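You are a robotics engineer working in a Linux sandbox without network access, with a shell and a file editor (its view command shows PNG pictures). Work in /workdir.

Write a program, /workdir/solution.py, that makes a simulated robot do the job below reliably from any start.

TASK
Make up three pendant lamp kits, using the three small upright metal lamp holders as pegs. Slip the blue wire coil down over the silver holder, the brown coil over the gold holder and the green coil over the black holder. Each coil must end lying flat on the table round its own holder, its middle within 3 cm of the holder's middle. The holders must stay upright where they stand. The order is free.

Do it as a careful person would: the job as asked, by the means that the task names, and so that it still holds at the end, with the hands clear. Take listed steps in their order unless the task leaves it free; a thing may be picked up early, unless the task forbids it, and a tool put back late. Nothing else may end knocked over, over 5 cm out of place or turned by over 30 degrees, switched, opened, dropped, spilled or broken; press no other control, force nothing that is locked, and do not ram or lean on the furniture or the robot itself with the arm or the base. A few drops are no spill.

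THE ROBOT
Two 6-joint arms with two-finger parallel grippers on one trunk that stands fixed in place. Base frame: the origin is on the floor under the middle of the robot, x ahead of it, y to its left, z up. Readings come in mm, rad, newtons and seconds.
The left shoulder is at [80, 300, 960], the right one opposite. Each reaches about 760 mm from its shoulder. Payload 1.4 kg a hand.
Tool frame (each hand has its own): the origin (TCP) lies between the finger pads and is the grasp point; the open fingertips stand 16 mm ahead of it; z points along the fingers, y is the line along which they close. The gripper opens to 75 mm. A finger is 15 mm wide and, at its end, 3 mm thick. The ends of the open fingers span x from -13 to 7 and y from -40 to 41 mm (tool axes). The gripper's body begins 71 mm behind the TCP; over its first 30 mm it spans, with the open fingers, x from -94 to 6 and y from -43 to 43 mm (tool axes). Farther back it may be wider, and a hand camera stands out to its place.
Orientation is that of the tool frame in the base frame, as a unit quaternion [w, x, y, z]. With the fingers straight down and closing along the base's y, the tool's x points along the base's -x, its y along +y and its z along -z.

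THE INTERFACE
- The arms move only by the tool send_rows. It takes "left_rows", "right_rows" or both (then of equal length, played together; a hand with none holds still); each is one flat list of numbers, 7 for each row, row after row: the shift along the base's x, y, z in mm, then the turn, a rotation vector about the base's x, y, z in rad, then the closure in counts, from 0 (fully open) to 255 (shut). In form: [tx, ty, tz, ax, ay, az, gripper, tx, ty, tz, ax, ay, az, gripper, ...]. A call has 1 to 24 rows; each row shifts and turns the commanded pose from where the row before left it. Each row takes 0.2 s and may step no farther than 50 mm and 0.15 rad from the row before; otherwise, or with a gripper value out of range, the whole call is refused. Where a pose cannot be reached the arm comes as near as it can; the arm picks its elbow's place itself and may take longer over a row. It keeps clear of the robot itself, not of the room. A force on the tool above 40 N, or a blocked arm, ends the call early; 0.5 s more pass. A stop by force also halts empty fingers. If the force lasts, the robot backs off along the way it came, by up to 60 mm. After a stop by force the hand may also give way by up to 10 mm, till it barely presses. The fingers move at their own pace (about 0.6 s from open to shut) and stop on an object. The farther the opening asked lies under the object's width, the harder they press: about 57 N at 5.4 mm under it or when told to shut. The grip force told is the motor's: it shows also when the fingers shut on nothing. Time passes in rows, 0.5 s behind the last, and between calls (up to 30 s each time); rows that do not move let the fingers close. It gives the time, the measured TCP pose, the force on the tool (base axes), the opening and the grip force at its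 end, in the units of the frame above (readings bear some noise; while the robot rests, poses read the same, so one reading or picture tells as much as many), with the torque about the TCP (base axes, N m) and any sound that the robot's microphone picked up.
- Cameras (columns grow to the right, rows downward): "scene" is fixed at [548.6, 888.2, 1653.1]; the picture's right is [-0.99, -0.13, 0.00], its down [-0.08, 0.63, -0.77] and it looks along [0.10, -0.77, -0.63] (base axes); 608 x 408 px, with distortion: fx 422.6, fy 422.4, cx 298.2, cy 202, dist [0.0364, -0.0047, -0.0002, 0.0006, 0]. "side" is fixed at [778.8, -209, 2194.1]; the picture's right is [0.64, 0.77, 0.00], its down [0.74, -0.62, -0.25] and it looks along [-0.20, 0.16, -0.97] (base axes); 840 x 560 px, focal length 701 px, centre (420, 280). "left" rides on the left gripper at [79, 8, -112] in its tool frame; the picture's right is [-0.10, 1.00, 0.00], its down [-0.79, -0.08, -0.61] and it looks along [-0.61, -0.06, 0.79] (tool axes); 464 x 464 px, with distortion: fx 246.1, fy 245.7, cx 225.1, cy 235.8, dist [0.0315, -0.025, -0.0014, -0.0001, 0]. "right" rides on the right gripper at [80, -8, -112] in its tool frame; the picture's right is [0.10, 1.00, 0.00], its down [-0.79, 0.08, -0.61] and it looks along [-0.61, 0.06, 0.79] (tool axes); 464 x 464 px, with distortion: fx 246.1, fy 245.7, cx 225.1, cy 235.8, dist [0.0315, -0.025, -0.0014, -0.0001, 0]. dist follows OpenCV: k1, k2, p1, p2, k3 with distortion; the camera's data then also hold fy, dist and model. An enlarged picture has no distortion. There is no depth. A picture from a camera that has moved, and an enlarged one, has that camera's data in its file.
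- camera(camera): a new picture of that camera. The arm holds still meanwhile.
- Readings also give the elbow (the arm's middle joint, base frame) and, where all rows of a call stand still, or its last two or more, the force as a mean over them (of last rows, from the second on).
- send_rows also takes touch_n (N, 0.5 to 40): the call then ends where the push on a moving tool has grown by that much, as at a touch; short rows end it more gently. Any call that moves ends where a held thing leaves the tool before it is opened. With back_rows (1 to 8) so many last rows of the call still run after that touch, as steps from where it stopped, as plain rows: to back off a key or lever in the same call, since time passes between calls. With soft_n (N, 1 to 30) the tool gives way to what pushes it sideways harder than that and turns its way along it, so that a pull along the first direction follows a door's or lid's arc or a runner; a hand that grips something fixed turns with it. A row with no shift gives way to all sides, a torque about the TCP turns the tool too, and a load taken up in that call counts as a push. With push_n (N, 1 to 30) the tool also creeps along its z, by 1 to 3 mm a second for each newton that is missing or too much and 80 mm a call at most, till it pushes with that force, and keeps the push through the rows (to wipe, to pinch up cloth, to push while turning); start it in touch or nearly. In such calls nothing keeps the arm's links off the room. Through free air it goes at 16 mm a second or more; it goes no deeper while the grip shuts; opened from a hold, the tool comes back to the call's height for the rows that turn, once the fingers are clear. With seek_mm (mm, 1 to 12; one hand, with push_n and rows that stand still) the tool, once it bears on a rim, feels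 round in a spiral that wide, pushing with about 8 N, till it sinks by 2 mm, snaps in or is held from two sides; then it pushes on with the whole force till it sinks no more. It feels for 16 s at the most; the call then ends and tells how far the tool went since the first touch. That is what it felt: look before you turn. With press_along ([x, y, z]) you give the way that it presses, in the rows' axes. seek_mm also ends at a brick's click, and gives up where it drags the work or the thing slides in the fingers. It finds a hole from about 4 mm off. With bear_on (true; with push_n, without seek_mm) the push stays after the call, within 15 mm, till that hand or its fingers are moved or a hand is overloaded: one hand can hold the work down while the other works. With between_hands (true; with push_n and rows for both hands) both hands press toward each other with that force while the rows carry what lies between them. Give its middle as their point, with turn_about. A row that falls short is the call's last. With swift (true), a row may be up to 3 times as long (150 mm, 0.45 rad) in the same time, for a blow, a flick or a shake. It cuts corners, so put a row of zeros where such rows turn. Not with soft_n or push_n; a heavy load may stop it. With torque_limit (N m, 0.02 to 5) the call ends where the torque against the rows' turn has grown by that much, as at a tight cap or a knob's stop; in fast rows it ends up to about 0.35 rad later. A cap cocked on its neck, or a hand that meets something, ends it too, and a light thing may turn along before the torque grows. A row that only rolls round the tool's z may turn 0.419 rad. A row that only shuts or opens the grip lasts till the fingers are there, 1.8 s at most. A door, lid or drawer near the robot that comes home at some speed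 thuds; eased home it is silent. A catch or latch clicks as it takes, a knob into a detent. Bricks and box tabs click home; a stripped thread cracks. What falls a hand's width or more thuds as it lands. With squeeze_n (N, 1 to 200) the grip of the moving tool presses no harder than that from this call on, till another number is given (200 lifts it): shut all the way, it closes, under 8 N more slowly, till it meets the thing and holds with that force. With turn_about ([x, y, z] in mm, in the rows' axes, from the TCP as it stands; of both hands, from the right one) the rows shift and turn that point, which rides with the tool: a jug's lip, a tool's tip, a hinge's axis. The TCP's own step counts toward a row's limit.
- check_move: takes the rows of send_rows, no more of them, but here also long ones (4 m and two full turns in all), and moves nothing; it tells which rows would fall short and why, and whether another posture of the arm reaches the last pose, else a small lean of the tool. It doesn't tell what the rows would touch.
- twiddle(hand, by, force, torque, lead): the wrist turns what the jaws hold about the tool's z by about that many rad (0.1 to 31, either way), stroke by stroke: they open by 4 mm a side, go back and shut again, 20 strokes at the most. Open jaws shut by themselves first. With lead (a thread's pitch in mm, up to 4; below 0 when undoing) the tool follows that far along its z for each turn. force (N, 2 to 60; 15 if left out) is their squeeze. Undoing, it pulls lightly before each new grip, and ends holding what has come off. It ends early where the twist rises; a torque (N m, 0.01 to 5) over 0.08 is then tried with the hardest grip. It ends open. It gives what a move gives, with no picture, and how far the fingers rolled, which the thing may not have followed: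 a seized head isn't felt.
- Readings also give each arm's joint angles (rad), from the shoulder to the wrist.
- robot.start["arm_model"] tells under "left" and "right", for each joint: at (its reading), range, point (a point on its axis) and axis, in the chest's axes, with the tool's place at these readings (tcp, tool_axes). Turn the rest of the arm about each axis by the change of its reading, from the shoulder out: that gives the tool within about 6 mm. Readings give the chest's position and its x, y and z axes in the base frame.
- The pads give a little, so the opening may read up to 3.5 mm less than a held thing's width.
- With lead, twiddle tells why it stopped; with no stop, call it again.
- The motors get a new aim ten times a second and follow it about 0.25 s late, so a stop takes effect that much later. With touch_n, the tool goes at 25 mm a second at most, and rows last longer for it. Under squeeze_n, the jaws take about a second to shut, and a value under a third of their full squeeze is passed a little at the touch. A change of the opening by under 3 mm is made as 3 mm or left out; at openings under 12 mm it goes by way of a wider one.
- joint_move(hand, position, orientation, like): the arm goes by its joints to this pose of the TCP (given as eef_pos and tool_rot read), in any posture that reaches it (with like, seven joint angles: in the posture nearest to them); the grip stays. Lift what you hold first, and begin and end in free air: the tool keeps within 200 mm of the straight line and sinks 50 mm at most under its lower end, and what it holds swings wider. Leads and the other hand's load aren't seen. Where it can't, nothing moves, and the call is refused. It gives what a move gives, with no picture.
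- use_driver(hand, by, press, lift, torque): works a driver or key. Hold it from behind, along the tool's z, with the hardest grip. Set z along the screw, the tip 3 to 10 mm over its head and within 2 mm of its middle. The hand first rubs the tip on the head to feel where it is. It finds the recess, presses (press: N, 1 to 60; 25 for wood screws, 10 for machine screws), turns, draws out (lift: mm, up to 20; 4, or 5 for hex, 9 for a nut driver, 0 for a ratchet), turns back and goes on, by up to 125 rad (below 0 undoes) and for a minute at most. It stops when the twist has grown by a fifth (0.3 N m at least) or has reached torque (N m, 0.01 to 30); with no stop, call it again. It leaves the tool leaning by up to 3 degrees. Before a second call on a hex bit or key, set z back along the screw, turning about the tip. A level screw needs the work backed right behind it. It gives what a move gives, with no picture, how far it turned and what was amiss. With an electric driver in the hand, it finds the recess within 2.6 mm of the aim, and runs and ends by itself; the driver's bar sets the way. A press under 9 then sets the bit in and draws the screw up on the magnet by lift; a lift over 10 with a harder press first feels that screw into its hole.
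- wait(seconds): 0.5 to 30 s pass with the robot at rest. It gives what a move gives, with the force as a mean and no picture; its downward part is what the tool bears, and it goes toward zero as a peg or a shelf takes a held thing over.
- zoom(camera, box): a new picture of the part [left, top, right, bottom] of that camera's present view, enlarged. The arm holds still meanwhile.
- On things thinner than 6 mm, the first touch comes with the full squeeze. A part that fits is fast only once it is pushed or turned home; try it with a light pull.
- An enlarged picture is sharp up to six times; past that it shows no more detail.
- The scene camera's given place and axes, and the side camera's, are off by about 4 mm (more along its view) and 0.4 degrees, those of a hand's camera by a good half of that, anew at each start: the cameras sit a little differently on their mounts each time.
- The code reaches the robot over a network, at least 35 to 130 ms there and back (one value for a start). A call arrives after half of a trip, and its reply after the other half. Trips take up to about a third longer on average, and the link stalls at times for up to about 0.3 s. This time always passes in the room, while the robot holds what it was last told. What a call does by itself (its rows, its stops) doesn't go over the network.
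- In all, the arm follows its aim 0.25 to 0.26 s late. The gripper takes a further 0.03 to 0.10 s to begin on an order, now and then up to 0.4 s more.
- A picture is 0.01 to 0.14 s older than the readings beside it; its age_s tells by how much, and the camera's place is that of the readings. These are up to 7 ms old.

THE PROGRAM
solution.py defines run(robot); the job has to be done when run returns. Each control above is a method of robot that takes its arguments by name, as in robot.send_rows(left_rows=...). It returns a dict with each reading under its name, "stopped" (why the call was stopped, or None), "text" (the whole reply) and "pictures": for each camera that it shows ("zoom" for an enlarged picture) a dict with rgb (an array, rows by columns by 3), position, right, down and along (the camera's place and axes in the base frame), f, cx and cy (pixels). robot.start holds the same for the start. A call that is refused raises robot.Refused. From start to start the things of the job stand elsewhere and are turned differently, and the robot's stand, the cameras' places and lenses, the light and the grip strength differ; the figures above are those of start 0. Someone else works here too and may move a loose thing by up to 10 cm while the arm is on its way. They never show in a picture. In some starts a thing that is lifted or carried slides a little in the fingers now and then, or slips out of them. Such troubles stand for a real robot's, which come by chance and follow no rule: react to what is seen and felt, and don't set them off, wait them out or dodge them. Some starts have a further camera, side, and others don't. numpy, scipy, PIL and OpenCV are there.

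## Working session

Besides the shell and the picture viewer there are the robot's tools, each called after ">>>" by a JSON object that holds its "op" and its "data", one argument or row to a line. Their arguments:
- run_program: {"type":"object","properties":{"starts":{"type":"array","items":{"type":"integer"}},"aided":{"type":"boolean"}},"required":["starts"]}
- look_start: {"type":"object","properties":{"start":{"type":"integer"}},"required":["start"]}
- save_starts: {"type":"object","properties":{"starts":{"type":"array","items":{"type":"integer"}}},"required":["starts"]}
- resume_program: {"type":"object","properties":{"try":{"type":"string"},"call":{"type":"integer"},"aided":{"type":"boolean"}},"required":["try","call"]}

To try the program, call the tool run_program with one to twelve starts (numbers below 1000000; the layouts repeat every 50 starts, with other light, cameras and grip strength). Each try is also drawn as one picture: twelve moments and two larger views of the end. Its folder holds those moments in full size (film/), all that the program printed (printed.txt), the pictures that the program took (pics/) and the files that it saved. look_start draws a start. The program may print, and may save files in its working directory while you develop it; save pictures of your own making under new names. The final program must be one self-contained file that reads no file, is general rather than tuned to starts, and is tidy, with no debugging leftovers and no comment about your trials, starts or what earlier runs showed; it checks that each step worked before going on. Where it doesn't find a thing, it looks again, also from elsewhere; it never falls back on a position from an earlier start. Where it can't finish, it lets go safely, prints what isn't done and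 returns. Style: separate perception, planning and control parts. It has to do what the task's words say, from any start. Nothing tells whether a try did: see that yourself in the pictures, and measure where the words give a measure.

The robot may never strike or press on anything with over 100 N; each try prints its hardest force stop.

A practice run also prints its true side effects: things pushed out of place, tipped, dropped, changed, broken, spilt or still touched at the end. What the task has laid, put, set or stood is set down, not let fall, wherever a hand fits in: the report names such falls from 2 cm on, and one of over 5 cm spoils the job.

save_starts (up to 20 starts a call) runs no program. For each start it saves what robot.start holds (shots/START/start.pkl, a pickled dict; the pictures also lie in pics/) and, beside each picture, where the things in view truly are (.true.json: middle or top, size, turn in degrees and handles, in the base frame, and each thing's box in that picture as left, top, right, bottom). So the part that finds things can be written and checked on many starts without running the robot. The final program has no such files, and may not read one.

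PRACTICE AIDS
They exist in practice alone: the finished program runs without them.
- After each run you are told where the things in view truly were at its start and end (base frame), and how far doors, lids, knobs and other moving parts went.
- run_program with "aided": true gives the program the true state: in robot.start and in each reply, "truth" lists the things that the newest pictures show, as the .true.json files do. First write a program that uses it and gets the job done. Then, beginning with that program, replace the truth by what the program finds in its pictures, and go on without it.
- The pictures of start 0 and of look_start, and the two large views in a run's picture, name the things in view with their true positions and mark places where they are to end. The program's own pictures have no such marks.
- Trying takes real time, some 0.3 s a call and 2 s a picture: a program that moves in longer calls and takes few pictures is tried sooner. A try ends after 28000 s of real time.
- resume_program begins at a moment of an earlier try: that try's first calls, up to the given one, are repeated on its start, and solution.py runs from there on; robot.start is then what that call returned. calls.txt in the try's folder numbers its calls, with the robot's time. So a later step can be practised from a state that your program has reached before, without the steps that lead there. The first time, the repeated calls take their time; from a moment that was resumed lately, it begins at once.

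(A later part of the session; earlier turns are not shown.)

```bash
cd /workdir/dev; wc -l src/*; cat src/10_common.py src/30_planning.py
```

```text
  235 src/10_common.py
  595 src/20_perception.py
  479 src/30_planning.py
  199 src/40_control.py
  216 src/50_job.py
 1724 total
"""Slip three wire coils over three lamp holders.

A coil is gripped by its wall, carried with its far side raised, hooked over
its holder and set on its near edge. Easing the fingers apart then lowers it
flat. Lengths are in mm and angles in rad, in the base frame unless noted.

Parts: geometry, perception, planning, control, the job.
"""
from contextlib import suppress
from dataclasses import dataclass, replace
from itertools import combinations

import cv2
import numpy as np
from scipy import ndimage
from scipy.optimize import least_squares
from scipy.spatial.transform import Rotation


class Setback(Exception):
    """A step didn't work out."""


class Stopped(Setback):
    """A move was cut short or refused."""


# =============================================================================
# Geometry
# =============================================================================

KITS = {"blue": "silver", "brown": "gold", "green": "black"}
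COIL, HOLDER = "coil", "holder"
TOLERANCE = 24.5         # how far a coil's middle may be measured from its holder's at the end

TABLE_Z = 880.0

COIL_MID = 65.0          # radius of the middle of the wall
COIL_WALL = 13.0         # half the width of the wall
COIL_HALF = 14.5         # half the height
COIL_CORNER = 5.0        # rounding of the wall's section
COIL_OUTER = COIL_MID + COIL_WALL
COIL_REACH = 83.0        # the wall bulges this far out at the ties and at every eighth of a turn from them

HOLDER_RADIUS = 22.0
HOLDER_HEIGHT = 62.0

UP = np.array([0.0, 0.0, 1.0])
DEG = np.pi / 180


def unit(v):
    return v / np.linalg.norm(v, axis=-1, keepdims=True)


def dot(a, b):
    return np.sum(a * b, axis=-1)


def level(azimuth):
    """Horizontal unit vector(s) at the given azimuth."""
    return np.stack([np.cos(azimuth), np.sin(azimuth), np.zeros_like(azimuth)], -1)


def turn(rotvec):
    return Rotation.from_rotvec(rotvec).as_matrix()


def rotvec(matrix):
    return Rotation.from_matrix(matrix).as_rotvec()


def angle_between(a, b):
    return np.arctan2(np.linalg.norm(np.cross(a, b)), a @ b)


def ground_distance(a, b):
    return float(np.linalg.norm(a[:2] - b[:2]))


def azimuth_of(v):
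    return np.arctan2(v[..., 1], v[..., 0])


def wrap(angle):
    return (angle + np.pi) % (2 * np.pi) - np.pi


@dataclass(frozen=True)
class Pose:
    """A rigid frame: origin p and axes R (as columns). Both may be batches."""
    p: np.ndarray
    R: np.ndarray

    def __matmul__(self, other):
        return Pose(self.point(other.p), self.R @ other.R)

    def __getitem__(self, index):
        return Pose(self.p[index], self.R[index])

    def point(self, local):
        return self.p + (self.R @ np.asarray(local, float)[..., None])[..., 0]

    def points(self, local):
        """The (n, 3) local points, placed by each pose of the batch."""
        return self.p[..., None, :] + local @ np.swapaxes(self.R, -1, -2)

    def inverse(self):
        back = np.swapaxes(self.R, -1, -2)
        return Pose(-(back @ self.p[..., None])[..., 0], back)

    def shifted(self, offset):
        return Pose(self.p + offset, self.R)

    def is_near(self, other, distance, angle):
        return np.linalg.norm(self.p - other.p) < distance and np.linalg.norm(rotvec(self.R @ other.R.T)) < angle

    @staticmethod
    def from_axes(p, x, y):
        p, x, y = np.broadcast_arrays(p, x, y)
        return Pose(p, np.stack([x, y, np.cross(x, y)], -1))

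    @staticmethod
    def stack(poses):
        return Pose(np.array([pose.p for pose in poses]), np.array([pose.R for pose in poses]))


def interpolate(waypoints, step, turn_step):
    """Poses along straight legs through the waypoints, without the first one."""
    poses = []
    for a, b in zip(waypoints, waypoints[1:]):
        shift, swing = b.p - a.p, rotvec(b.R @ a.R.T)
        count = int(max(np.linalg.norm(shift) / step, np.linalg.norm(swing) / turn_step)) + 1
        poses += [Pose(a.p + shift * k / count, turn(swing * k / count) @ a.R) for k in range(1, count + 1)]
    return poses


@dataclass(frozen=True)
class Ring:
    """Where a coil is: its middle and its axis."""
    centre: np.ndarray
    normal: np.ndarray

    @staticmethod
    def lying(xy):
        return Ring(np.array([xy[0], xy[1], TABLE_Z + COIL_HALF]), UP)

    @property
    def tilt(self):
        return angle_between(self.normal, UP)

    @property
    def height(self):
        """How far its lowest point is above the table."""
        drop = ((COIL_OUTER - COIL_CORNER) * np.sin(self.tilt)
                + (COIL_HALF - COIL_CORNER) * abs(np.cos(self.tilt)) + COIL_CORNER)
        return self.centre[2] - drop - TABLE_Z

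    def at_height(self, height):
        return Ring(self.centre + (height - self.height) * UP, self.normal)

    def is_near(self, other, distance, angle):
        return (np.linalg.norm(self.centre - other.centre) < distance
                and angle_between(self.normal, other.normal) < angle)

    def motion_to(self, other):
        """The least rigid motion that lays this ring on the other."""
        axis = np.cross(self.normal, other.normal) + 1e-12
        R = turn(unit(axis) * angle_between(self.normal, other.normal))
        return Pose(other.centre - R @ self.centre, R)

    def moved(self, pose):
        return Ring(pose.point(self.centre), pose.R @ self.normal)

    def distance(self, points):
        """Signed distance of points from the coil's surface."""
        offset = points - self.centre
        height = offset @ self.normal
        radius = np.sqrt(np.maximum(dot(offset, offset) - height ** 2, 0))
        return box_distance(np.abs(radius - COIL_MID) - COIL_WALL + COIL_CORNER,
                            np.abs(height) - COIL_HALF + COIL_CORNER) - COIL_CORNER

    def wall_points(self, count):
        """Points round the middle of the wall."""
        across = unit(np.cross(self.normal, np.eye(3)[np.argmin(np.abs(self.normal))]))
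        axes = np.array([across, np.cross(self.normal, across), self.normal])
        return self.centre + COIL_MID * level(np.arange(count) * 2 * np.pi / count) @ axes


def box_distance(a, b):
    """Signed distance from a rectangle, given the excess over its two half sizes."""
    return np.hypot(np.maximum(a, 0), np.maximum(b, 0)) + np.minimum(np.maximum(a, b), 0)


def holder_distance(foot, points):
    """Signed distance of points from the holder that stands at foot."""
    offset = points - foot
    return box_distance(np.hypot(offset[..., 0], offset[..., 1]) - HOLDER_RADIUS,
                        offset[..., 2] - HOLDER_HEIGHT)


class World:
    """What is known of the table. Coils, their ties' azimuths and their holders' feet go by the coil's colour."""

    def __init__(self, clutter):
        self.coils, self.ties, self.holders = {}, {}, {}
        self.clutter = clutter

    def places(self):
        return {**{(COIL, colour): ring.centre for colour, ring in self.coils.items()},
                **{(HOLDER, colour): foot for colour, foot in self.holders.items()}}

    def put(self, kind, colour, place):
        if kind == COIL:
            self.coils[colour], self.ties[colour] = Ring.lying(place), 0.0
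        else:
            self.holders[colour] = place

    def knows(self, colour):
        return colour in self.coils and colour in self.holders

    def offset(self, colour):
        return ground_distance(self.coils[colour].centre, self.holders[colour])

    def encircles(self, colour):
        return self.knows(colour) and self.coils[colour].tilt < 12 * DEG and self.offset(colour) < 40

    def is_seated(self, colour):
        return self.knows(colour) and self.coils[colour].tilt == 0 and self.offset(colour) < TOLERANCE

    def clearance(self, points, but_coil=None, but_holder=None):
        """Distance of the points from the nearest coil or holder."""
        distances = [ring.distance(points) for colour, ring in self.coils.items() if colour != but_coil]
        distances += [holder_distance(foot, points) for colour, foot in self.holders.items() if colour != but_holder]
        return np.min([np.full(points.shape[:-1], np.inf), *distances], axis=0)


# =============================================================================
# Planning
# =============================================================================
# A "frame" rides on a coil: its origin is the foot, the lower outer edge under the grip; x points to
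# the coil's middle and z along its axis. Its heading is the azimuth of x, its tilt the rise of x.

OPEN_GAP = 58.0          # finger gaps: to straddle the wall, holding it, and to leave it
HELD_GAP = 24.0
LEAVE_GAP = 46.0
FINGERTIP = 16.0         # how far the fingers reach beyond the TCP
PAD = np.array([-8.0, 0.0, -14.0])      # in tool axes: the middle of where the fingers bear on the wall
CARRY_HEIGHT = 26.0      # of the coil's foot over the table
EASY_REACH = 520.0       # up to this far from the shoulder, a coil is easily picked up
EASY_PITCH = 31 * DEG    # the wrist bears a coil easily if the hand points down by at least this
NEAREST_X = 430.0        # no coil is set down nearer to the table's front edge
IMPOSSIBLE = 1000.0      # a cost from here on rules a move out

COIL_IN_FRAME = Ring(np.array([COIL_OUTER, 0.0, COIL_HALF]), UP)
COIL_SURFACE = np.concatenate([
    COIL_IN_FRAME.centre + radius * level(np.arange(20) * np.pi / 10) + (COIL_CORNER - COIL_HALF) * UP
    for radius in (COIL_MID - COIL_WALL + COIL_CORNER, COIL_OUTER - COIL_CORNER)])


# ---- the arm ----------------------------------------------------------------

class Chain:
    """An arm's kinematics: a yaw joint, three pitch joints, a sideways swing and a roll."""

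    def __init__(self, start, name):
        model, moving = start["arm_model"][name], [0, 1, 3, 4, 5, 6]
        chest = np.array(start["chest position"])
        pivots = np.array(model["point"])[moving] + chest
        tool = Pose(np.array(model["tcp"]) + chest, np.array(model["tool_axes"]).T)
        in_tool = tool.inverse().points(pivots)
        self.root = np.array([*pivots[0, :2], pivots[1, 2]])
        self.offset = np.linalg.norm(pivots[1] - self.root)
        self.upper, self.fore = np.linalg.norm(np.diff(pivots[1:4], axis=0), axis=1)
        self.wrist = np.array([in_tool[5, 0], 0.0, in_tool[4, 2]])
        self.link = in_tool[4, 2] - in_tool[3, 2]
        angles = self.solve(tool)[0]
        signs = np.sign(dot(self.place(angles)[2], np.array(model["axis"])[moving]))
        travel = np.array(model["range"])[moving].T - np.array(model["at"])[moving]
        self.lowest, self.highest = np.sort(angles + signs * travel, axis=0)
        self.lowest[2] = max(self.lowest[2], 0.1)

    def solve(self, tool):
        """The joint angles for the tool's pose(s), and how much farther the arm could stretch."""
        wrist, x, z = tool.point(self.wrist) - self.root, tool.R[..., 0], tool.R[..., 2]
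        yaw = azimuth_of(wrist)
        ahead = level(yaw)
        pitch = np.arctan2(-z[..., 2], dot(z, ahead))
        swing = np.arcsin(np.clip(dot(z, np.cross(UP, ahead)), -1, 1))
        out = dot(wrist, ahead) - self.offset - self.link * np.cos(pitch)
        rise = wrist[..., 2] + self.link * np.sin(pitch)
        span = np.hypot(out, rise)
        bend = np.arccos(np.clip((span ** 2 - self.upper ** 2 - self.fore ** 2) / (2 * self.upper * self.fore), -1, 1))
        shoulder = np.arctan2(-rise, out) - np.arctan2(self.fore * np.sin(bend), self.upper + self.fore * np.cos(bend))
        under = -ahead * np.sin(pitch)[..., None] - UP * np.cos(pitch)[..., None]
        roll = np.arctan2(dot(np.cross(under, x), z), dot(under, x))
        angles = np.stack([yaw, shoulder, bend, pitch - shoulder - bend, swing, roll], -1)
        return angles, self.upper + self.fore - span

    def place(self, angles):
        """The tool's pose at these angles, and a point on each joint's axis and its direction."""
        ahead, left = level(angles[0]), level(angles[0] + np.pi / 2)
        pitches = np.cumsum([0, *angles[1:4], np.pi / 2])
        ways = np.outer(np.cos(pitches), ahead) - np.outer(np.sin(pitches), UP)
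        lengths = np.array([[self.offset], [self.upper], [self.fore], [self.link], [0.0]])
        pivots = np.vstack([self.root, self.root + np.cumsum(lengths * ways, axis=0)])
        z = ways[3] * np.cos(angles[4]) + left * np.sin(angles[4])
        x = turn(z * angles[5]) @ ways[4]
        at_wrist = Pose.from_axes(pivots[5], x, np.cross(z, x))
        tool = Pose(at_wrist.point(-self.wrist), at_wrist.R)
        return tool, pivots, np.array([UP, left, left, left, -ways[4], z])


class Arm:
    """An arm's chain, and how its tool truly lies against what the motors read."""

    def __init__(self, start, name):
        self.name = name
        self.chain = Chain(start, name)
        self.pivot = self.chain.wrist - self.chain.link * UP     # in tool axes: about where the arm gives most
        self.shift, self.skew = np.zeros(3), np.eye(3)
        self.failed_headings = {colour: [] for colour in KITS}

    def truly(self, read):
        R = self.skew @ read.R
        return Pose(read.point(self.pivot) + self.shift - R @ self.pivot, R)

    def as_read(self, tool):
        R = self.skew.T @ tool.R
        return Pose(tool.point(self.pivot) - self.shift - R @ self.pivot, R)

    def calibrate(self, read, tool):
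        self.shift, self.skew = tool.point(self.pivot) - read.point(self.pivot), tool.R @ read.R.T

    def angles(self, tool):
        return self.chain.solve(self.as_read(tool))[0]

    def bearing(self, point):
        return azimuth_of(point - self.chain.root)

    def raised_pose(self, bearing, radius, height, lean=0.0):
        """The hand over the table at this bearing and distance from the shoulder, leaning outward."""
        p = self.chain.root * [1, 1, 0] + radius * level(bearing) + (TABLE_Z + height) * UP
        return Pose.from_axes(p, -level(bearing) * np.cos(lean) - UP * np.sin(lean), level(bearing + np.pi / 2))

    def rest_pose(self):
        return self.raised_pose(np.sign(self.chain.root[1]) * 25 * DEG, 200.0, 130.0)

    def lookout_poses(self):
        inward = -np.sign(self.chain.root[1])
        return [self.raised_pose(inward * 20 * DEG, 260.0, 235.0, 30 * DEG),
                self.raised_pose(0.0, 340.0, 250.0, 38 * DEG)]

    def distance(self, points):
        return np.linalg.norm((points - self.chain.root)[..., :2], axis=-1)

    def strain(self, tools):
        """The cost of coming near the end of the reach, of a joint's travel or of the wrist's strength."""
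        angles, slack = self.chain.solve(self.as_read(tools))
        travel = np.minimum(angles - self.chain.lowest, self.chain.highest - angles)
        too_level = np.maximum(EASY_PITCH - angles[..., 1:4].sum(axis=-1), 0)
        return (3 * shortfall(slack, 50.0, 8.0) + shortfall(travel.min(axis=-1), 14 * DEG, 4 * DEG)
< truncated lines 370-410 >
... - COIL_CORNER
    return (hand_cost(arm, frames @ grip, HELD_GAP, world, colour) + 2 * shortfall(room, 22.0, 1.0)
            + clutter_cost(world, surface))


def lying_room(places, world, colour, but_holder=None):
    """How far the coil would be from the other coils and the holders if it lay at these places."""
    return world.clearance(places * [1, 1, 0] + (TABLE_Z + COIL_HALF) * UP, colour, but_holder) - COIL_REACH


def spot_cost(arm, places, world, colour):
    """The cost of leaving the coil at these places, to pick it up again."""
    room = np.minimum(lying_room(places, world, colour), world.clutter.distance(places) - COIL_REACH)
    too_far = np.maximum(arm.distance(places) - EASY_REACH, 0)
    return 5 * np.clip(1 - room / 30, 0, 2) ** 2 + (too_far / 70) ** 2 + IMPOSSIBLE * (places[..., 0] < NEAREST_X)


def grid(*values):
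    """Every combination of the values, as flat arrays."""
    return [axis.ravel() for axis in np.meshgrid(*values, indexing="ij")]


# ---- frames and grips -------------------------------------------------------

def frame_on(ring, way):
    """The frame on this ring whose x axis is nearest to the given way(s)."""
    x = unit(way - dot(way, ring.normal)[..., None] * ring.normal)
    return Pose.from_axes(ring.centre - COIL_OUTER * x - COIL_HALF * ring.normal, x, np.cross(ring.normal, x))


def frame_at(foot, heading, tilt):
    x = level(heading) * np.cos(tilt)[..., None] + UP * np.sin(tilt)[..., None]
    return Pose.from_axes(foot, x, level(heading + np.pi / 2))


def heading_of(frames):
    return azimuth_of(frames.R[..., 0])


def laid_flat(frames):
    """Where the coil's middle comes to lie when it sinks flat about its foot."""
    return frames.p + COIL_OUTER * level(heading_of(frames))


def grip_pose(side, lean, cant=0.0):
    """The tool in the frame. Its fingers straddle the wall down to the table, lean along it and cant across it."""
    across, down = np.array([np.cos(cant), 0.0, np.sin(cant)]), np.array([np.sin(cant), 0.0, -np.cos(cant)])
    y, z = side * across, down * np.cos(lean) - np.array([0.0, side * np.sin(lean), 0.0])
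    x = np.cross(y, z)
    p = (across @ [COIL_WALL, 0.0, COIL_HALF]) * across - FINGERTIP * down
    p[1] = -PAD @ [x[1], y[1], z[1]]
    return Pose.from_axes(p, x, y)


def grip_of(hold):
    """The tool in the frame of a coil that lies like this in the tool's axes."""
    return frame_on(hold, np.array([0.0, np.sign(hold.centre[1]), 0.0])).inverse()


def is_shallow(grip):
    """Whether the fingertips reach less than halfway down the wall."""
    return grip.point([0.0, 0.0, FINGERTIP])[2] > COIL_HALF


def lifted(poses):
    return poses.shifted(CARRY_HEIGHT * UP)


def withdrawn(tools):
    """Where the hand comes from before it grips, and goes to after it lets go."""
    return tools.shifted(40 * UP - 40 * tools.R[..., 2])


# ---- setting a coil down ----------------------------------------------------

@dataclass(frozen=True)
class Hook:
    """How the coil goes over its holder. Each field may be a batch."""
    heading: np.ndarray
    tilt: np.ndarray
    depth: np.ndarray        # from the coil's foot to the holder's middle: along the heading
    aside: np.ndarray        # and to the left of it

    def __getitem__(self, index):
        return Hook(self.heading[index], self.tilt[index], self.depth[index], self.aside[index])

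    def frame(self, holder, height, short=0.0):
        reach = ((self.depth + short)[..., None] * level(self.heading)
                 + self.aside[..., None] * level(self.heading + np.pi / 2))
        return frame_at(holder - reach + height * UP, self.heading, self.tilt)

    def before(self, holder):
        return self.frame(holder, CARRY_HEIGHT + 4, 45.0)

    def over(self, holder):
        return self.frame(holder, CARRY_HEIGHT)

    def down(self, holder):
        return self.frame(holder, 0.0)


def swing_room(frames, holder):
    """By how much the coil's inside clears the holder as it sinks flat about its foot."""
    rim = HOLDER_RADIUS * level(np.arange(16) * np.pi / 8)
    outline = holder + np.concatenate([rim, rim + HOLDER_HEIGHT * UP]) - frames.p[..., None, :] * [1, 1, 0]
    heading = heading_of(frames)[..., None]
    ahead = np.hypot(dot(outline, level(heading)), outline[..., 2] - TABLE_Z)
    across = dot(outline, level(heading + np.pi / 2))
    return COIL_MID - COIL_WALL - np.hypot(ahead - COIL_OUTER, across).max(axis=-1)


def best_seats(headings, world, colour):
    """For each heading: the best depth and aside, which lay the coil clear of its neighbours, and their cost."""
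    holder = world.holders[colour]
    depths, asides = grid(np.arange(68.0, 89.0, 2), np.arange(-18.0, 19.0, 3))
    frames = Hook(*np.broadcast_arrays(headings[:, None], 0.0, depths, asides)).down(holder)
    middles = laid_flat(frames)
    crowding = np.clip(COIL_REACH + 4 - world.clutter.distance(middles), 0, 60)
    costs = (2 * shortfall(swing_room(frames, holder), 18.0, 4.0) + (crowding / 11) ** 2
             + 2 * shortfall(lying_room(middles, world, colour, colour), 10.0, -12.0)
             + (np.linalg.norm(middles - holder, axis=-1) / 25) ** 2)
    best = costs.argmin(axis=1)
    return depths[best], asides[best], costs.min(axis=1)


def hook_options(arm, world, colour):
    """All ways for this arm to hook the coil over its holder, and what they cost whatever the grip."""
    sideways = np.arange(-64, 65, 8) * DEG
    headings = arm.bearing(world.holders[colour]) + sideways
    depths, asides, costs = best_seats(headings, world, colour)
    k, tilts = grid(np.arange(len(headings)), np.arange(32, 61, 4) * DEG)
    return (Hook(headings[k], tilts, depths[k], asides[k]),
            costs[k] + 0.3 * (sideways[k] / (45 * DEG)) ** 2 + ((tilts - 30 * DEG) / (15 * DEG)) ** 2)


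def hook_costs(arm, hooks, grip, world, colour):
    holder = world.holders[colour]
    opened = hooks.down(holder) @ grip
    return np.max([hand_cost(arm, hooks.before(holder) @ grip, HELD_GAP, world, colour),
                   hand_cost(arm, hooks.over(holder) @ grip, HELD_GAP, world, colour),
                   hand_cost(arm, opened, LEAVE_GAP, world, colour),
                   hand_cost(arm, withdrawn(opened), LEAVE_GAP, world, colour)], axis=0)


@dataclass(frozen=True)
class Carry:
    cost: float
    hook: Hook
    frames: list             # waypoints up to just before the holder


def plan_route(arm, start, hook, grip, world, colour):
    """The lowest clear way for the held coil from its present frame to the hook."""
    goal, heading, tilt = hook.before(world.holders[colour]), heading_of(start), np.arcsin(start.R[2, 0])
    routes = []
    for height, back, first_tilt in zip(*grid((CARRY_HEIGHT + 4, 55.0, 90.0), (0.0, 35.0), (tilt, hook.tilt))):
        foot = np.array([*start.p[:2], TABLE_Z + height]) - back * level(heading)
        frames = [frame_at(foot, heading, first_tilt), goal.shifted((foot[2] - goal.p[2]) * UP), goal]
        path = Pose.stack(interpolate([start, *frames], 20.0, 10 * DEG)[1:])
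        detour = (height - CARRY_HEIGHT) / 50 + back / 150 + abs(first_tilt - tilt) / 4
        routes.append(Carry(held_cost(arm, path, grip, world, colour).max() + detour, hook, frames))
    return min(routes, key=lambda route: route.cost)


def turning_cost(a, b):
    return 0.4 * (wrap(a - b) / (60 * DEG)) ** 2


def plan_carry(arm, start, grip, world, colour):
    """The best way to bring the held coil from its present frame to its holder."""
    hooks, costs = hook_options(arm, world, colour)
    costs = costs + hook_costs(arm, hooks, grip, world, colour) + turning_cost(hooks.heading, heading_of(start))
    carries = []
    for k in np.argsort(costs)[:5]:
        route = plan_route(arm, start, hooks[k], grip, world, colour)
        carries.append(replace(route, cost=route.cost + costs[k]))
    return min(carries, key=lambda carry: carry.cost)


def plan_put_down(arm, start, grip, world, colour):
    """The held coil's way, up as need be and then straight back, to over a place where it can be laid down clear."""
    heading, backs, ways = heading_of(start), np.arange(0.0, 240.0, 15), []
    for height in np.maximum(start.p[2] - TABLE_Z, (0.0, CARRY_HEIGHT, HOLDER_HEIGHT + 20)):
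        feet = np.array([*start.p[:2], TABLE_Z + height]) - backs[:, None] * level(heading)
        frames = frame_at(feet, np.full_like(backs, heading), np.full_like(backs, np.arcsin(start.R[2, 0])))
        going = np.maximum.accumulate(held_cost(arm, frames, grip, world, colour))
        going += IMPOSSIBLE * (backs > 0) * (height < CARRY_HEIGHT / 2)
        costs = going + spot_cost(arm, laid_flat(frames), world, colour) + backs / 200 + height / 100
        ways.append((costs.min(), [frames[0], frames[np.argmin(costs)]]))
    return min(ways, key=lambda way: way[0])[1]


# ---- taking hold of a coil --------------------------------------------------

@dataclass(frozen=True)
class Pick:
    """How to take a coil: to carry it to its holder or, given a goal (from the holder's foot), to slide it there."""
    cost: float
    arm: Arm
    colour: str
    heading: float
    grip: Pose
    goal: np.ndarray = None

    def tool(self, ring):
        return frame_on(ring, level(self.heading)) @ self.grip


def bulge_cost(headings, tie):
    """The cost of gripping near a bulge of the wall, off which the coil would roll aside when it is let go."""
    from_flat = wrap(8 * (headings - tie) + np.pi) / 8
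    return (from_flat / (10 * DEG)) ** 2


def pick_headings(arm, world, colour):
    """The headings at which this arm might grip the coil, and their costs. Those that have failed cost more."""
    tie = world.ties[colour]
    headings = tie + np.arange(48) * 7.5 * DEG
    headings = wrap(headings[np.abs(wrap(headings - arm.bearing(world.coils[colour].centre))) < 120 * DEG])
    failures = np.exp(-(wrap(headings[:, None] - arm.failed_headings[colour]) / (20 * DEG)) ** 2).sum(axis=1)
    return headings, bulge_cost(headings, tie) + failures


def pick_costs(arm, tools, world, colour):
    return np.max([hand_cost(arm, pose, OPEN_GAP, world, colour) for pose in (tools, withdrawn(tools))], axis=0)


def plan_pick(arm, world, colour):
    """The best grip to carry this coil by, judged by the whole way to its holder."""
    ring, options = world.coils[colour], []
    headings, gripping = pick_headings(arm, world, colour)
    hooks, seating = hook_options(arm, world, colour)
    for side, lean in zip(*grid((-1, 1), np.arange(0, 41, 8) * DEG)):
        grip = grip_pose(side, lean)
        taking = pick_costs(arm, frame_on(ring, level(headings)) @ grip, world, colour) + gripping
        if taking.min() < IMPOSSIBLE:
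            hooking = seating + hook_costs(arm, hooks, grip, world, colour)
            costs = taking[:, None] + hooking + turning_cost(headings[:, None], hooks.heading)
            i, k = np.unravel_index(np.argmin(costs), costs.shape)
            options.append((costs[i, k] + (lean / (30 * DEG)) ** 2, headings[i], grip, hooks[k]))
    picks = []
    for cost, heading, grip, hook in sorted(options, key=lambda option: option[0])[:5]:
        route = plan_route(arm, lifted(frame_on(ring, level(heading))), hook, grip, world, colour)
        picks.append(Pick(cost + route.cost, arm, colour, heading, grip))
    return cheapest(picks)


def better_seat(world, colour):
    """The way that a coil round its holder has to slide to lie well inside the tolerance and off any clutter."""
    radii, azimuths = grid(np.arange(0.0, 22.0, 3), np.arange(36) * 10 * DEG)
    places = world.holders[colour] + radii[:, None] * level(azimuths)
    costs = 0.02 * radii ** 2 - np.minimum(world.clutter.distance(places), COIL_REACH + 15)
    way = (places[np.argmin(costs)] - world.coils[colour].centre) * [1, 1, 0]
    return way if np.linalg.norm(way) > 4 else None


def way_nearer(arm, world, colour):
    """A clear way to slide the coil to where it is easier to pick up."""
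    centre = world.coils[colour].centre
    lengths, azimuths = np.arange(0.0, 220.0, 15), arm.bearing(centre) + np.arange(100, 261, 10) * DEG
    ways = lengths[:, None, None] * level(azimuths)
    room = lying_room(centre + ways, world, colour)
    blocked = np.minimum.accumulate(room, axis=0) < min(room[0, 0] - 1, 6.0)
    costs = spot_cost(arm, centre + ways, world, colour) + IMPOSSIBLE * blocked + lengths[:, None] / 300
    way = ways[np.unravel_index(np.argmin(costs), costs.shape)]
    return way if way.any() else None


def plan_slide(arm, world, colour):
    """The best grip to slide this coil by, and where to."""
    ring, picks = world.coils[colour], []
    way = better_seat(world, colour) if world.encircles(colour) else way_nearer(arm, world, colour)
    if way is None or ring.tilt > 15 * DEG:
        return None
    headings, gripping = pick_headings(arm, world, colour)
    askew = 1 + np.cos(headings - azimuth_of(way))
    for side, lean, cant in zip(*grid((-1, 1), np.arange(0, 50, 12) * DEG, np.arange(0, 31, 10) * DEG)):
        grip = grip_pose(side, lean, cant)
        tools = frame_on(ring, level(headings)) @ grip
        costs = (pick_costs(arm, tools, world, colour) + pick_costs(arm, tools.shifted(way), world, colour)
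                 + gripping / 2 + 3 * askew + (lean / (30 * DEG)) ** 2 + (cant / (20 * DEG)) ** 2)
        best = np.argmin(costs)
        picks.append(Pick(costs[best], arm, colour, headings[best], grip, ring.centre + way - world.holders[colour]))
    return cheapest(picks)


def cheapest(picks):
    return min((pick for pick in picks if pick and pick.cost < IMPOSSIBLE), key=lambda pick: pick.cost, default=None)


def plan_move(arms, world, colour):
    """What to do next with this coil: carry it to its holder or, where that isn't needed or possible, slide it."""
    carrying = None if world.encircles(colour) else cheapest(plan_pick(arm, world, colour) for arm in arms)
    return carrying or cheapest(plan_slide(arm, world, colour) for arm in arms)


# ---- moving the empty hand --------------------------------------------------

def plan_transit(arm, start, goal, world):
    """Tool poses along even turns of the joints, by way of raised poses where the direct way is tight."""
    def path_through(waypoints):
        angles = [arm.angles(pose) for pose in waypoints]
        steps = [np.linspace(a, b, int(np.abs(b - a).max() / 0.08) + 2)[1:] for a, b in zip(angles, angles[1:])]
        return [arm.truly(arm.chain.place(step)[0]) for step in np.concatenate(steps)]

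    def cost(path):
        points = Pose.stack(path).points(np.concatenate(gripper_points(OPEN_GAP)))
        room = np.minimum(world.clearance(points), points[..., 2] - TABLE_Z - HOLDER_HEIGHT / 2).min(axis=-1)
        return shortfall(room, 45.0, 0.0).sum() + 0.02 * len(path)

    near, far = (arm.raised_pose(arm.bearing(pose.p), 340.0, 190.0, 15 * DEG) for pose in (start, goal))
    return min((path_through([start, *via, goal]) for via in ([], [near], [far], [near, far])), key=cost)
```

```bash
cd /workdir/dev; cat src/40_control.py
```

```text
# =============================================================================
# Control
# =============================================================================

# How far each joint yields to the coil's weight, per mm of its lever.
YIELD = np.array([0.0, 3.6, 4.7, 25.0, 25.0, 25.0]) * DEG / 1000
MAX_TRIM = np.array([3.0, 3.5, 3.5, 6.0, 6.0, 8.0]) * DEG
MAX_LEAD = 58.0          # if the command gets much farther ahead of the tool, the arm counts as blocked
MAX_ROWS = 24            # in one call

FIRM, GENTLE = 200.0, 15.0       # squeezes, in N: to carry a coil and to slide it


class Hand:
    """Moves one arm's tool to true poses, making up for the give of its joints."""

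    def __init__(self, robot, name):
        self.robot, self.name = robot, name
        self.arm = Arm(robot.start, name)
        self._take_readings(robot.start)
        self.mount = self.read.inverse() @ picture_pose(robot.start["pictures"][name])
        self.command = self.read
        self.closure = 0
        self.trim = np.zeros(6)
        self.hold = None         # the gripped coil's ring in tool axes
        self.laden = False       # whether the arm bears that coil

    # ---- what it knows ----

    @property
    def pose(self):
        return self.arm.truly(self.read)

    @property
    def camera_pose(self):
        return self.pose @ self.mount

    @property
    def lead(self):
        return self.command.p - self.read.p

    @property
    def grips(self):
        return self.closure == 255 and self.gap > COIL_WALL

    @property
    def coil(self):
        return self.hold.moved(self.pose)

    @property
    def grip(self):
        return grip_of(self.hold)

    @property
    def frame(self):
        return self.pose @ self.grip.inverse()

    def holds_fast(self):
        """Whether the coil is in the fingers. If they read slack, it is sliding: feel whether they catch it."""
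        if self.grips and self.squeeze < 3:
            self.set_fingers([0.0], pause=3)
        return self.grips

    def look(self):
        return self.camera().look()

    def camera(self):
        return Camera(self.robot, self.name, self.camera_pose)

    def take_hold(self, ring):
        self.hold = ring.moved(self.pose.inverse())

    def correct(self, motion):
        """Take in that the tool is off from where it was believed to be by this motion, if it can be that far off."""
        tool = motion @ self.pose
        if tool.is_near(self.read, 45.0, 12 * DEG):
            self.arm.calibrate(self.read, tool)

    def start_afresh(self):
        """Drop the corrections at rest, where the tool is as it is told to be whatever a stop did to the command."""
        self.arm.calibrate(self.read, self.read)
        if not self.command.is_near(self.read, 12.0, 4 * DEG):
            self.command = self.read

    # ---- moving the tool ----

    def follow(self, tools, propped=0.0):
        """Go through the poses. Propped is the share of the coil's weight that its foot then bears."""
        shares = np.broadcast_to(propped, len(tools))
        self._play([self._command_for(tool, share) for tool, share in zip(tools, shares)])

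    def nudge(self, way):
        """Shift the command as it is, so that the arm goes on bearing and pressing as it does."""
        self._play(interpolate([self.command, self.command.shifted(way)], 8.0, 1.0))

    def glide(self, goal, step=12.0):
        self.follow(interpolate([self.pose, goal], step, 4 * DEG))

    def settle(self, goal, within=3.0):
        """Trim the command till the readings show the tool at the goal."""
        for _ in range(4):
            if self.pose.is_near(goal, within, 2 * DEG) or np.linalg.norm(self.lead) > MAX_LEAD:
                return
            lag = self.arm.angles(goal) - self.arm.angles(self.pose)
            self.trim = np.clip(self.trim + 0.8 * lag, -MAX_TRIM, MAX_TRIM)
            self.follow([goal])

    def move(self, goal, within=3.0):
        self.glide(goal)
        self.settle(goal, within)

    def untrim(self):
        self.trim = np.zeros(6)

    def lift(self):
        """Take the coil's weight over from the table, and raise it to the height at which it is carried."""
        start = self.pose
        goal = start.shifted(np.clip(CARRY_HEIGHT + TABLE_Z - self.frame.p[2], 12.0, CARRY_HEIGHT) * UP)
        self.laden = True
        self.untrim()
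        rising = [start.shifted((goal.p - start.p) * share) for share in (0, 0, 0, 1 / 3, 2 / 3, 1)]
        self.follow(rising, propped=[1, 0.6, 0.3, 0, 0, 0])
        self.settle(goal, within=6.0)

    def lower(self, tool):
        """Go down to the pose at which the coil's foot stands, and hand its weight over to the table."""
        sunk = tool.shifted(-4 * UP)
        self.glide(sunk, step=6.0)
        self.follow([sunk] * 4, propped=[0.2, 0.4, 0.6, 0.8])

    def relax(self):
        """Leave the whole weight to the table, so that the arm doesn't spring up when the coil is let go."""
        self.laden = False
        self.untrim()
        with suppress(Stopped):
            self.follow([self.pose.shifted(-5 * UP)])

    # ---- moving the fingers ----

    def set_fingers(self, gaps, pause=0, **options):
        """Bring the fingers to each of the gaps in turn, with so many rows of rest after each."""
        closures = [int(round(255 * (1 - min(gap, 75) / 75))) for gap in gaps]
        self.closure = closures[-1]
        self._send([[0.0] * 6 + [closure] for closure in closures for _ in range(1 + pause)], **options)

    def close(self, squeeze):
        self.set_fingers([0.0], pause=1 if squeeze == FIRM else 5, squeeze_n=squeeze)

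    def release(self):
        """Part the fingers; little by little if they grip, so that a standing coil sinks flat between them."""
        if self.laden and self.grips:
            self.relax()
        gaps = np.arange(self.gap - 3, max(LEAVE_GAP, self.gap + 12) + 1.5, 3.1) if self.grips else [OPEN_GAP]
        for _ in range(4):
            with suppress(Stopped):
                self.set_fingers([gap for gap in gaps if gap > self.gap - 4] or [self.gap], pause=2)
                break
        self.hold, self.laden = None, False
        self.untrim()

    # ---- the link to the robot ----

    def _command_for(self, tool, propped):
        chain, angles = self.arm.chain, self.arm.angles(tool)
        if self.laden:
            placed, pivots, axes = chain.place(angles)
            lever = placed.point(self.hold.centre) - pivots
            lever -= propped * (placed.point(self.grip.inverse().p) - pivots)
            angles = angles - YIELD * dot(axes, np.cross(lever, -UP))
        return chain.place(np.clip(angles + self.trim, chain.lowest + DEG, chain.highest - DEG))[0]

    def _play(self, commands):
        steps = (45.0, 0.14) if self.hold is None else (16.0, 0.06)
        poses = [self.command] + interpolate([self.command, *commands], *steps)
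        self.command = poses[-1]
        self._send([[*(b.p - a.p), *rotvec(b.R @ a.R.T), self.closure] for a, b in zip(poses, poses[1:])], rest=3)

    def _send(self, rows, rest=0, **options):
        """Send the rows. Each call ends with so many rows of rest, in which the trailing arm catches up."""
        for first in range(0, len(rows), MAX_ROWS - rest):
            part = rows[first:first + MAX_ROWS - rest] + [[0.0] * 6 + [self.closure]] * rest
            flat = [float(value) for row in part for value in row]
            try:
                reply = self.robot.send_rows(**{f"{self.name}_rows": flat}, **options)
                self._take_readings(reply)
                reason = reply["stopped"]
            except self.robot.Refused as refusal:
                reason = f"refused: {refusal}"
            if reason:
                self.command = self.read
                self.untrim()
                raise Stopped(reason)

    def _take_readings(self, reply):
        w, x, y, z = reply[f"{self.name}_tool_rot"]
        self.read = Pose(np.array(reply[f"{self.name}_eef_pos"], float), Rotation.from_quat([x, y, z, w]).as_matrix())
        self.gap, self.squeeze = reply[f"{self.name}_finger_gap"], reply[f"{self.name}_grasp_force"]
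```

```bash
cd /workdir/dev; cat src/50_job.py
```

```text
# =============================================================================
# The job
# =============================================================================

ATTEMPTS = 12            # how often each coil may be taken hold of


class Job:
    def __init__(self, robot):
        self.hands = {name: Hand(robot, name) for name in ("left", "right")}
        self.tracker = Tracker(robot)
        self.world = self.tracker.world
        self.attempts = dict.fromkeys(KITS, 0)

    def run(self):
        for hand in self.hands.values():
            self.park(hand)
        self.tracker.first_look()
        missing = self.find(kit(*KITS))
        while pick := self.next_pick():
            self.attempts[pick.colour] += 1
            self.handle(pick)
            is_last = all(self.world.is_seated(colour) for colour in KITS if colour != pick.colour)
            missing = self.find(kit(*KITS) if is_last else kit(pick.colour) | missing)
        for colour, finish in KITS.items():
            if kit(colour) & missing:
                print(f"Not done, or not seen to be: the {colour} coil or the {finish} holder is out of sight.")
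            elif not self.world.is_seated(colour):
                print(f"Not done: the {colour} coil does not lie flat round the {finish} holder.")

    def find(self, wanted):
        """Measure all that is in view, and look for the wanted things from everywhere. Returns those not found."""
        tracker = self.tracker
        missing = wanted - tracker.measure(tracker.cameras, KITS)
        if missing:
            missing = tracker.search(tracker.cameras, missing)
        lookouts = [(hand, pose) for hand in self.hands.values() for pose in hand.arm.lookout_poses()]
        places = [place for thing, place in self.world.places().items() if thing in missing]
        for hand, pose in sorted(lookouts, key=lambda lookout: sum(lookout[0].arm.distance(p) for p in places)):
            if not missing:
                break
            with suppress(Stopped):
                self.transit(hand, pose)
                missing = tracker.search(tracker.cameras, missing)
                if missing:
                    missing = tracker.search([hand.camera()], missing)
            self.park(hand)
        for kind, colour in missing:
            if kind == COIL:
                self.world.coils.pop(colour, None)
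        return missing

    def next_pick(self):
        """The easiest move that is left to do. Coils that lean on something go first."""
        arms = [hand.arm for hand in self.hands.values()]
        todo = [colour for colour in KITS
                if self.world.knows(colour) and not self.world.is_seated(colour) and self.attempts[colour] < ATTEMPTS]
        leaning = [colour for colour in todo if self.world.coils[colour].tilt > CLEAR_LEAN]
        return (cheapest(plan_move(arms, self.world, colour) for colour in leaning)
                or cheapest(plan_move(arms, self.world, colour) for colour in todo))

    def handle(self, pick):
        """Carry or slide one coil, and end with the hand empty and out of the way whatever happens."""
        hand, colour = self.hands[pick.arm.name], pick.colour
        try:
            pick = self.take(hand, pick)
            if pick.goal is None:
                self.deliver(hand, colour)
            else:
                self.slide(hand, colour, pick.goal)
        except Setback as setback:
            print(f"A setback with the {colour} coil: {setback}.")
            slipped_out = hand.hold is not None and not hand.grips
            if not slipped_out:
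                pick.arm.failed_headings[colour].append(pick.heading)
            if hand.laden and hand.grips:
                self.put_down(hand, colour)
        if hand.hold is not None:
            self.world.coils[colour] = Ring.lying(laid_flat(hand.frame))
        hand.release()
        self.park(hand)

    # ---- with the hand empty ----

    def transit(self, hand, goal):
        hand.untrim()
        hand.follow(plan_transit(hand.arm, hand.pose, goal, self.world))

    def park(self, hand):
        """Draw the hand clear and bring it to rest beside the trunk."""
        for _ in range(3):
            with suppress(Stopped):
                hand.glide(withdrawn(hand.pose))
                self.transit(hand, hand.arm.rest_pose())
                hand.start_afresh()
                return

    def take(self, hand, pick):
        """Grip the coil's wall, following the coil if it has been moved. Returns the pick as it was made."""
        colour = pick.colour
        hand.set_fingers([OPEN_GAP])
        for _ in range(6):
            expected, tie = self.world.coils[colour], self.world.ties[colour]
            self.transit(hand, withdrawn(pick.tool(expected)))
            self.tracker.sight_coil(hand, colour)
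            ring = self.world.coils[colour]
            if not ring.is_near(expected, 25.0, 8 * DEG) or abs(wrap(8 * (self.world.ties[colour] - tie))) > 0.9:
                pick = plan_move([hand.arm], self.world, colour)
                if pick is None:
                    raise Setback("it no longer lies within this arm's reach")
            elif self.straddle(hand, colour, pick.tool(ring)):
                hand.close(FIRM if pick.goal is None else GENTLE)
                if not hand.grips:
                    raise Setback("the fingers missed its wall")
                hand.take_hold(ring)
                return pick
        raise Setback("the fingers couldn't be set on its wall")

    def straddle(self, hand, colour, tool):
        """Set the open fingers astride the coil's wall; tells whether it was still there."""
        hand.move(withdrawn(tool))
        hand.move(tool.shifted(8 * UP))
        if not self.tracker.confirm_coil(hand, colour):
            hand.glide(withdrawn(hand.pose))
            return False
        hand.settle(tool.shifted(8 * UP), within=4.0)
        hand.follow([tool.shifted(3 * UP), tool.shifted(-2 * UP)])
        return True

    # ---- with a coil in the hand ----

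    def deliver(self, hand, colour):
        """Bring the gripped coil over its holder and stand it on its foot there."""
        hand.lift()
        self.tracker.track(hand, colour)
        if is_shallow(hand.grip):
            raise Setback("it slid down in the fingers")
        for _ in range(3):
            if self.hook_on(hand, colour, self.approach(hand, colour)):
                return
        raise Setback("it couldn't be lined up with its holder")

    def carry(self, hand, colour, frames):
        grip = hand.grip
        hand.follow([frame @ grip for frame in interpolate([hand.frame, *frames], 14.0, 3 * DEG)])
        hand.settle(frames[-1] @ grip, within=5.0)
        self.tracker.track(hand, colour)

    def approach(self, hand, colour):
        """Carry the coil to just before its holder. Returns the hook to go on with."""
        for _ in range(5):
            carry = plan_carry(hand.arm, hand.frame, hand.grip, self.world, colour)
            if carry.cost >= IMPOSSIBLE:
                raise Setback("there is no clear way to its holder with this grip")
            if hand.frame.is_near(carry.frames[-1], 30.0, 15 * DEG):
                return carry.hook
            self.carry(hand, colour, carry.frames)
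        raise Setback("it couldn't be brought up to its holder")

    def hook_on(self, hand, colour, hook):
        """Pass the coil's raised side over the holder and stand it on its foot; tells whether it stands right."""
        holders, goal = self.world.holders, laid_flat(hook.down(np.zeros(3)))
        for tolerance in (8.0, 10.0, 13.0):
            hand.move(hook.over(holders[colour]) @ hand.grip, within=5.0)
            self.tracker.track(hand, colour)
            miss = np.linalg.norm(self.way_to(hand, colour, goal))
            if not tolerance < miss < 30.0:
                break
        if miss > tolerance:
            return False
        hand.lower(hook.down(holders[colour]) @ hand.grip)
        if hand.coil.height < 14.0:
            self.tracker.track(hand, colour, standing=True)
            if (np.linalg.norm(self.way_to(hand, colour, goal)) < 30.0 and self.drag(hand, colour, goal, 5.5) < 12.0
                    and swing_room(hand.frame, holders[colour]) > 3.0):
                return True
        hand.lift()
        self.tracker.track(hand, colour)
        return False

    def slide(self, hand, colour, goal):
        """Move the lying coil to the goal without lifting it."""
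        hand.nudge(-3 * UP)
        self.tracker.track(hand, colour, standing=True)
        self.drag(hand, colour, goal, 2.5 if self.world.encircles(colour) else 12.0)
        hand.glide(hand.pose)

    def drag(self, hand, colour, goal, within):
        """Drag the coil over the table toward the goal while it follows. Returns the distance that is left."""
        for _ in range(6):
            way = self.way_to(hand, colour, goal)
            if np.linalg.norm(way) < within or np.linalg.norm(hand.lead[:2]) > 30.0:
                break
            hand.nudge(0.9 * way)
            self.tracker.track(hand, colour, standing=True)
        return np.linalg.norm(self.way_to(hand, colour, goal))

    def way_to(self, hand, colour, goal):
        """From where the gripped coil would come to lie to the goal, which counts from its holder's foot."""
        return (self.world.holders[colour] + goal - laid_flat(hand.frame)) * [1, 1, 0]

    def put_down(self, hand, colour):
        """Stand a coil that can't be delivered on the table, at a free place if it can be brought to one."""
        for _ in range(4):
            with suppress(Setback):
                if hand.grips:
                    self.carry(hand, colour, plan_put_down(hand.arm, hand.frame, hand.grip, self.world, colour))
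                break
        with suppress(Setback):
            hand.lower(hand.pose.shifted(-hand.coil.height * UP))


def run(robot):
    Job(robot).run()
```

```bash
cd /workdir/dev; sed -n 115,180p src/30_planning.py; cat build.sh; ls; ls ../runs | tail -30
```

```text
        inward = -np.sign(self.chain.root[1])
        return [self.raised_pose(inward * 20 * DEG, 260.0, 235.0, 30 * DEG),
                self.raised_pose(0.0, 340.0, 250.0, 38 * DEG)]

    def distance(self, points):
        return np.linalg.norm((points - self.chain.root)[..., :2], axis=-1)

    def strain(self, tools):
        """The cost of coming near the end of the reach, of a joint's travel or of the wrist's strength."""
        angles, slack = self.chain.solve(self.as_read(tools))
        travel = np.minimum(angles - self.chain.lowest, self.chain.highest - angles)
        too_level = np.maximum(EASY_PITCH - angles[..., 1:4].sum(axis=-1), 0)
        return (3 * shortfall(slack, 50.0, 8.0) + shortfall(travel.min(axis=-1), 14 * DEG, 4 * DEG)
                + (too_level / (4 * DEG)) ** 2)


# ---- costs ------------------------------------------------------------------

def shortfall(value, ample, least):
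    """0 where the value is ample, 1 at the least that will do, impossible below that."""
    lack = np.clip((ample - value) / (ample - least), 0, 3)
    return lack ** 2 + IMPOSSIBLE * (lack > 1)


def gripper_points(gap):
    """Points on the gripper's surface, in tool axes: on the fingers, and on all behind them."""
    fingers = [(x, side * (gap / 2 + 3 + 22 * back), 16 - 80 * back)
               for back in np.linspace(0, 1, 5) for side in (-1, 1) for x in (7, -3 - 38 * back, -13 - 77 * back)]
    body = [(x, y, z) for x in (6, -27, -60, -94) for y in (-43, 0, 43) for z in (-71, -101)]
    motor = [(-44 + x, y, z) for x, y, _ in 32 * level(np.arange(6) * np.pi / 3) for z in (-135, -170)]
    stalk = [(x, y, -122) for x in (25, 50) for y in (-12, 12)]
    camera = [(x, y, z) for x in (74, 100) for y in (-20, 20) for z in (-108, -134)]
    return np.array(fingers), np.array(body + motor + stalk + camera)


def clutter_cost(world, points):
    """The cost of coming near clutter. It rules nothing out, as places hidden from the cameras look like clutter."""
    return np.clip(1 - world.clutter.clearance(points).min(axis=-1) / 25, 0, 2) ** 2


def hand_cost(arm, tools, gap, world, colour):
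    """The cost of the tool's poses; the fingers may touch the coil of that colour."""
    fingers, body = (tools.points(points) for points in gripper_points(gap))
    points = np.concatenate([fingers, body], axis=-2)
    room = world.clearance(points, colour).min(axis=-1)
    headroom = body[..., 2].min(axis=-1) - TABLE_Z
    return (arm.strain(tools) + 2 * shortfall(room, 25.0, 2.0) + shortfall(headroom, 25.0, 3.0)
            + clutter_cost(world, points))


def held_cost(arm, frames, grip, world, colour):
    """The cost of holding the coil at these frames."""
    surface = frames.points(COIL_SURFACE)
    room = world.clearance(surface, colour).min(axis=-1) - COIL_CORNER
    return (hand_cost(arm, frames @ grip, HELD_GAP, world, colour) + 2 * shortfall(room, 22.0, 1.0)
            + clutter_cost(world, surface))


def lying_room(places, world, colour, but_holder=None):
    """How far the coil would be from the other coils and the holders if it lay at these places."""
    return world.clearance(places * [1, 1, 0] + (TABLE_Z + COIL_HALF) * UP, colour, but_holder) - COIL_REACH


def spot_cost(arm, places, world, colour):
    """The cost of leaving the coil at these places, to pick it up again."""
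    room = np.minimum(lying_room(places, world, colour), world.clutter.distance(places) - COIL_REACH)
#!/bin/bash
# build.sh [dev [hidden cameras]] : concatenates the sources into solution.py
cd /workdir/dev
cat src/*.py > ../solution.py
if [ "$1" = dev ]; then echo "HIDE='$2'.split()" >> ../solution.py; cat tracing.py >> ../solution.py; [ -n "$3" ] && cat $3 >> ../solution.py; fi
python3 -c "import ast;ast.parse(open('../solution.py').read())" && wc -l ../solution.py
base.py
build.sh
calls.py
cam.py
col.py
data.py
e1.py
ed.py
exp_base.py
f.sh
geo.py
kin.py
kin2.py
layouts.pkl
lib.py
m1.png
m2.png
m3.png
montage.py
ov.py
p1.py
p2.py
p3.py
pics.py
reach.py
rel.py
show.py
src
src_v1
src_v2a
src_v2b
src_v3a
summ.py
t1.py
t10.py
t11.py
t12.py
t13.py
t14.py
t15.py
t16.py
t17.py
t18.py
t19.py
t2.py
t20.py
t21.py
t22.py
t23.py
t24.py
t25.py
t26.py
t27.py
t28.py
t29.py
t3.py
t30.py
t31.py
t32.py
t33.py
t34.py
t35.py
t36.py
t37.py
t38.py
t39.py
t4.py
t40.py
t41.py
t42.py
t43.py
t44.py
t45.py
t46.py
t47.py
t48.py
t49.py
t5.py
t50.py
t51.py
t52.py
t53.py
t54.py
t6.py
t7.py
t8.py
t9.py
tr.sh
tracing.py
truth.py
v.png
v2.png
w2.pkl
wood.pkl
z1.png
024_start512
024_start513
024_start515
024_start519
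024_start558
025_start519
026_start519
027_start519
028_start519
029_start519
030_start519
031_start519
032_start519
033_start558
034_start558
035_start558
036_start502
036_start503
036_start506
036_start511
036_start517
036_start518
036_start519
036_start558
036_start563
036_start568
036_start569
036_start608
037_start558
038_start558
```

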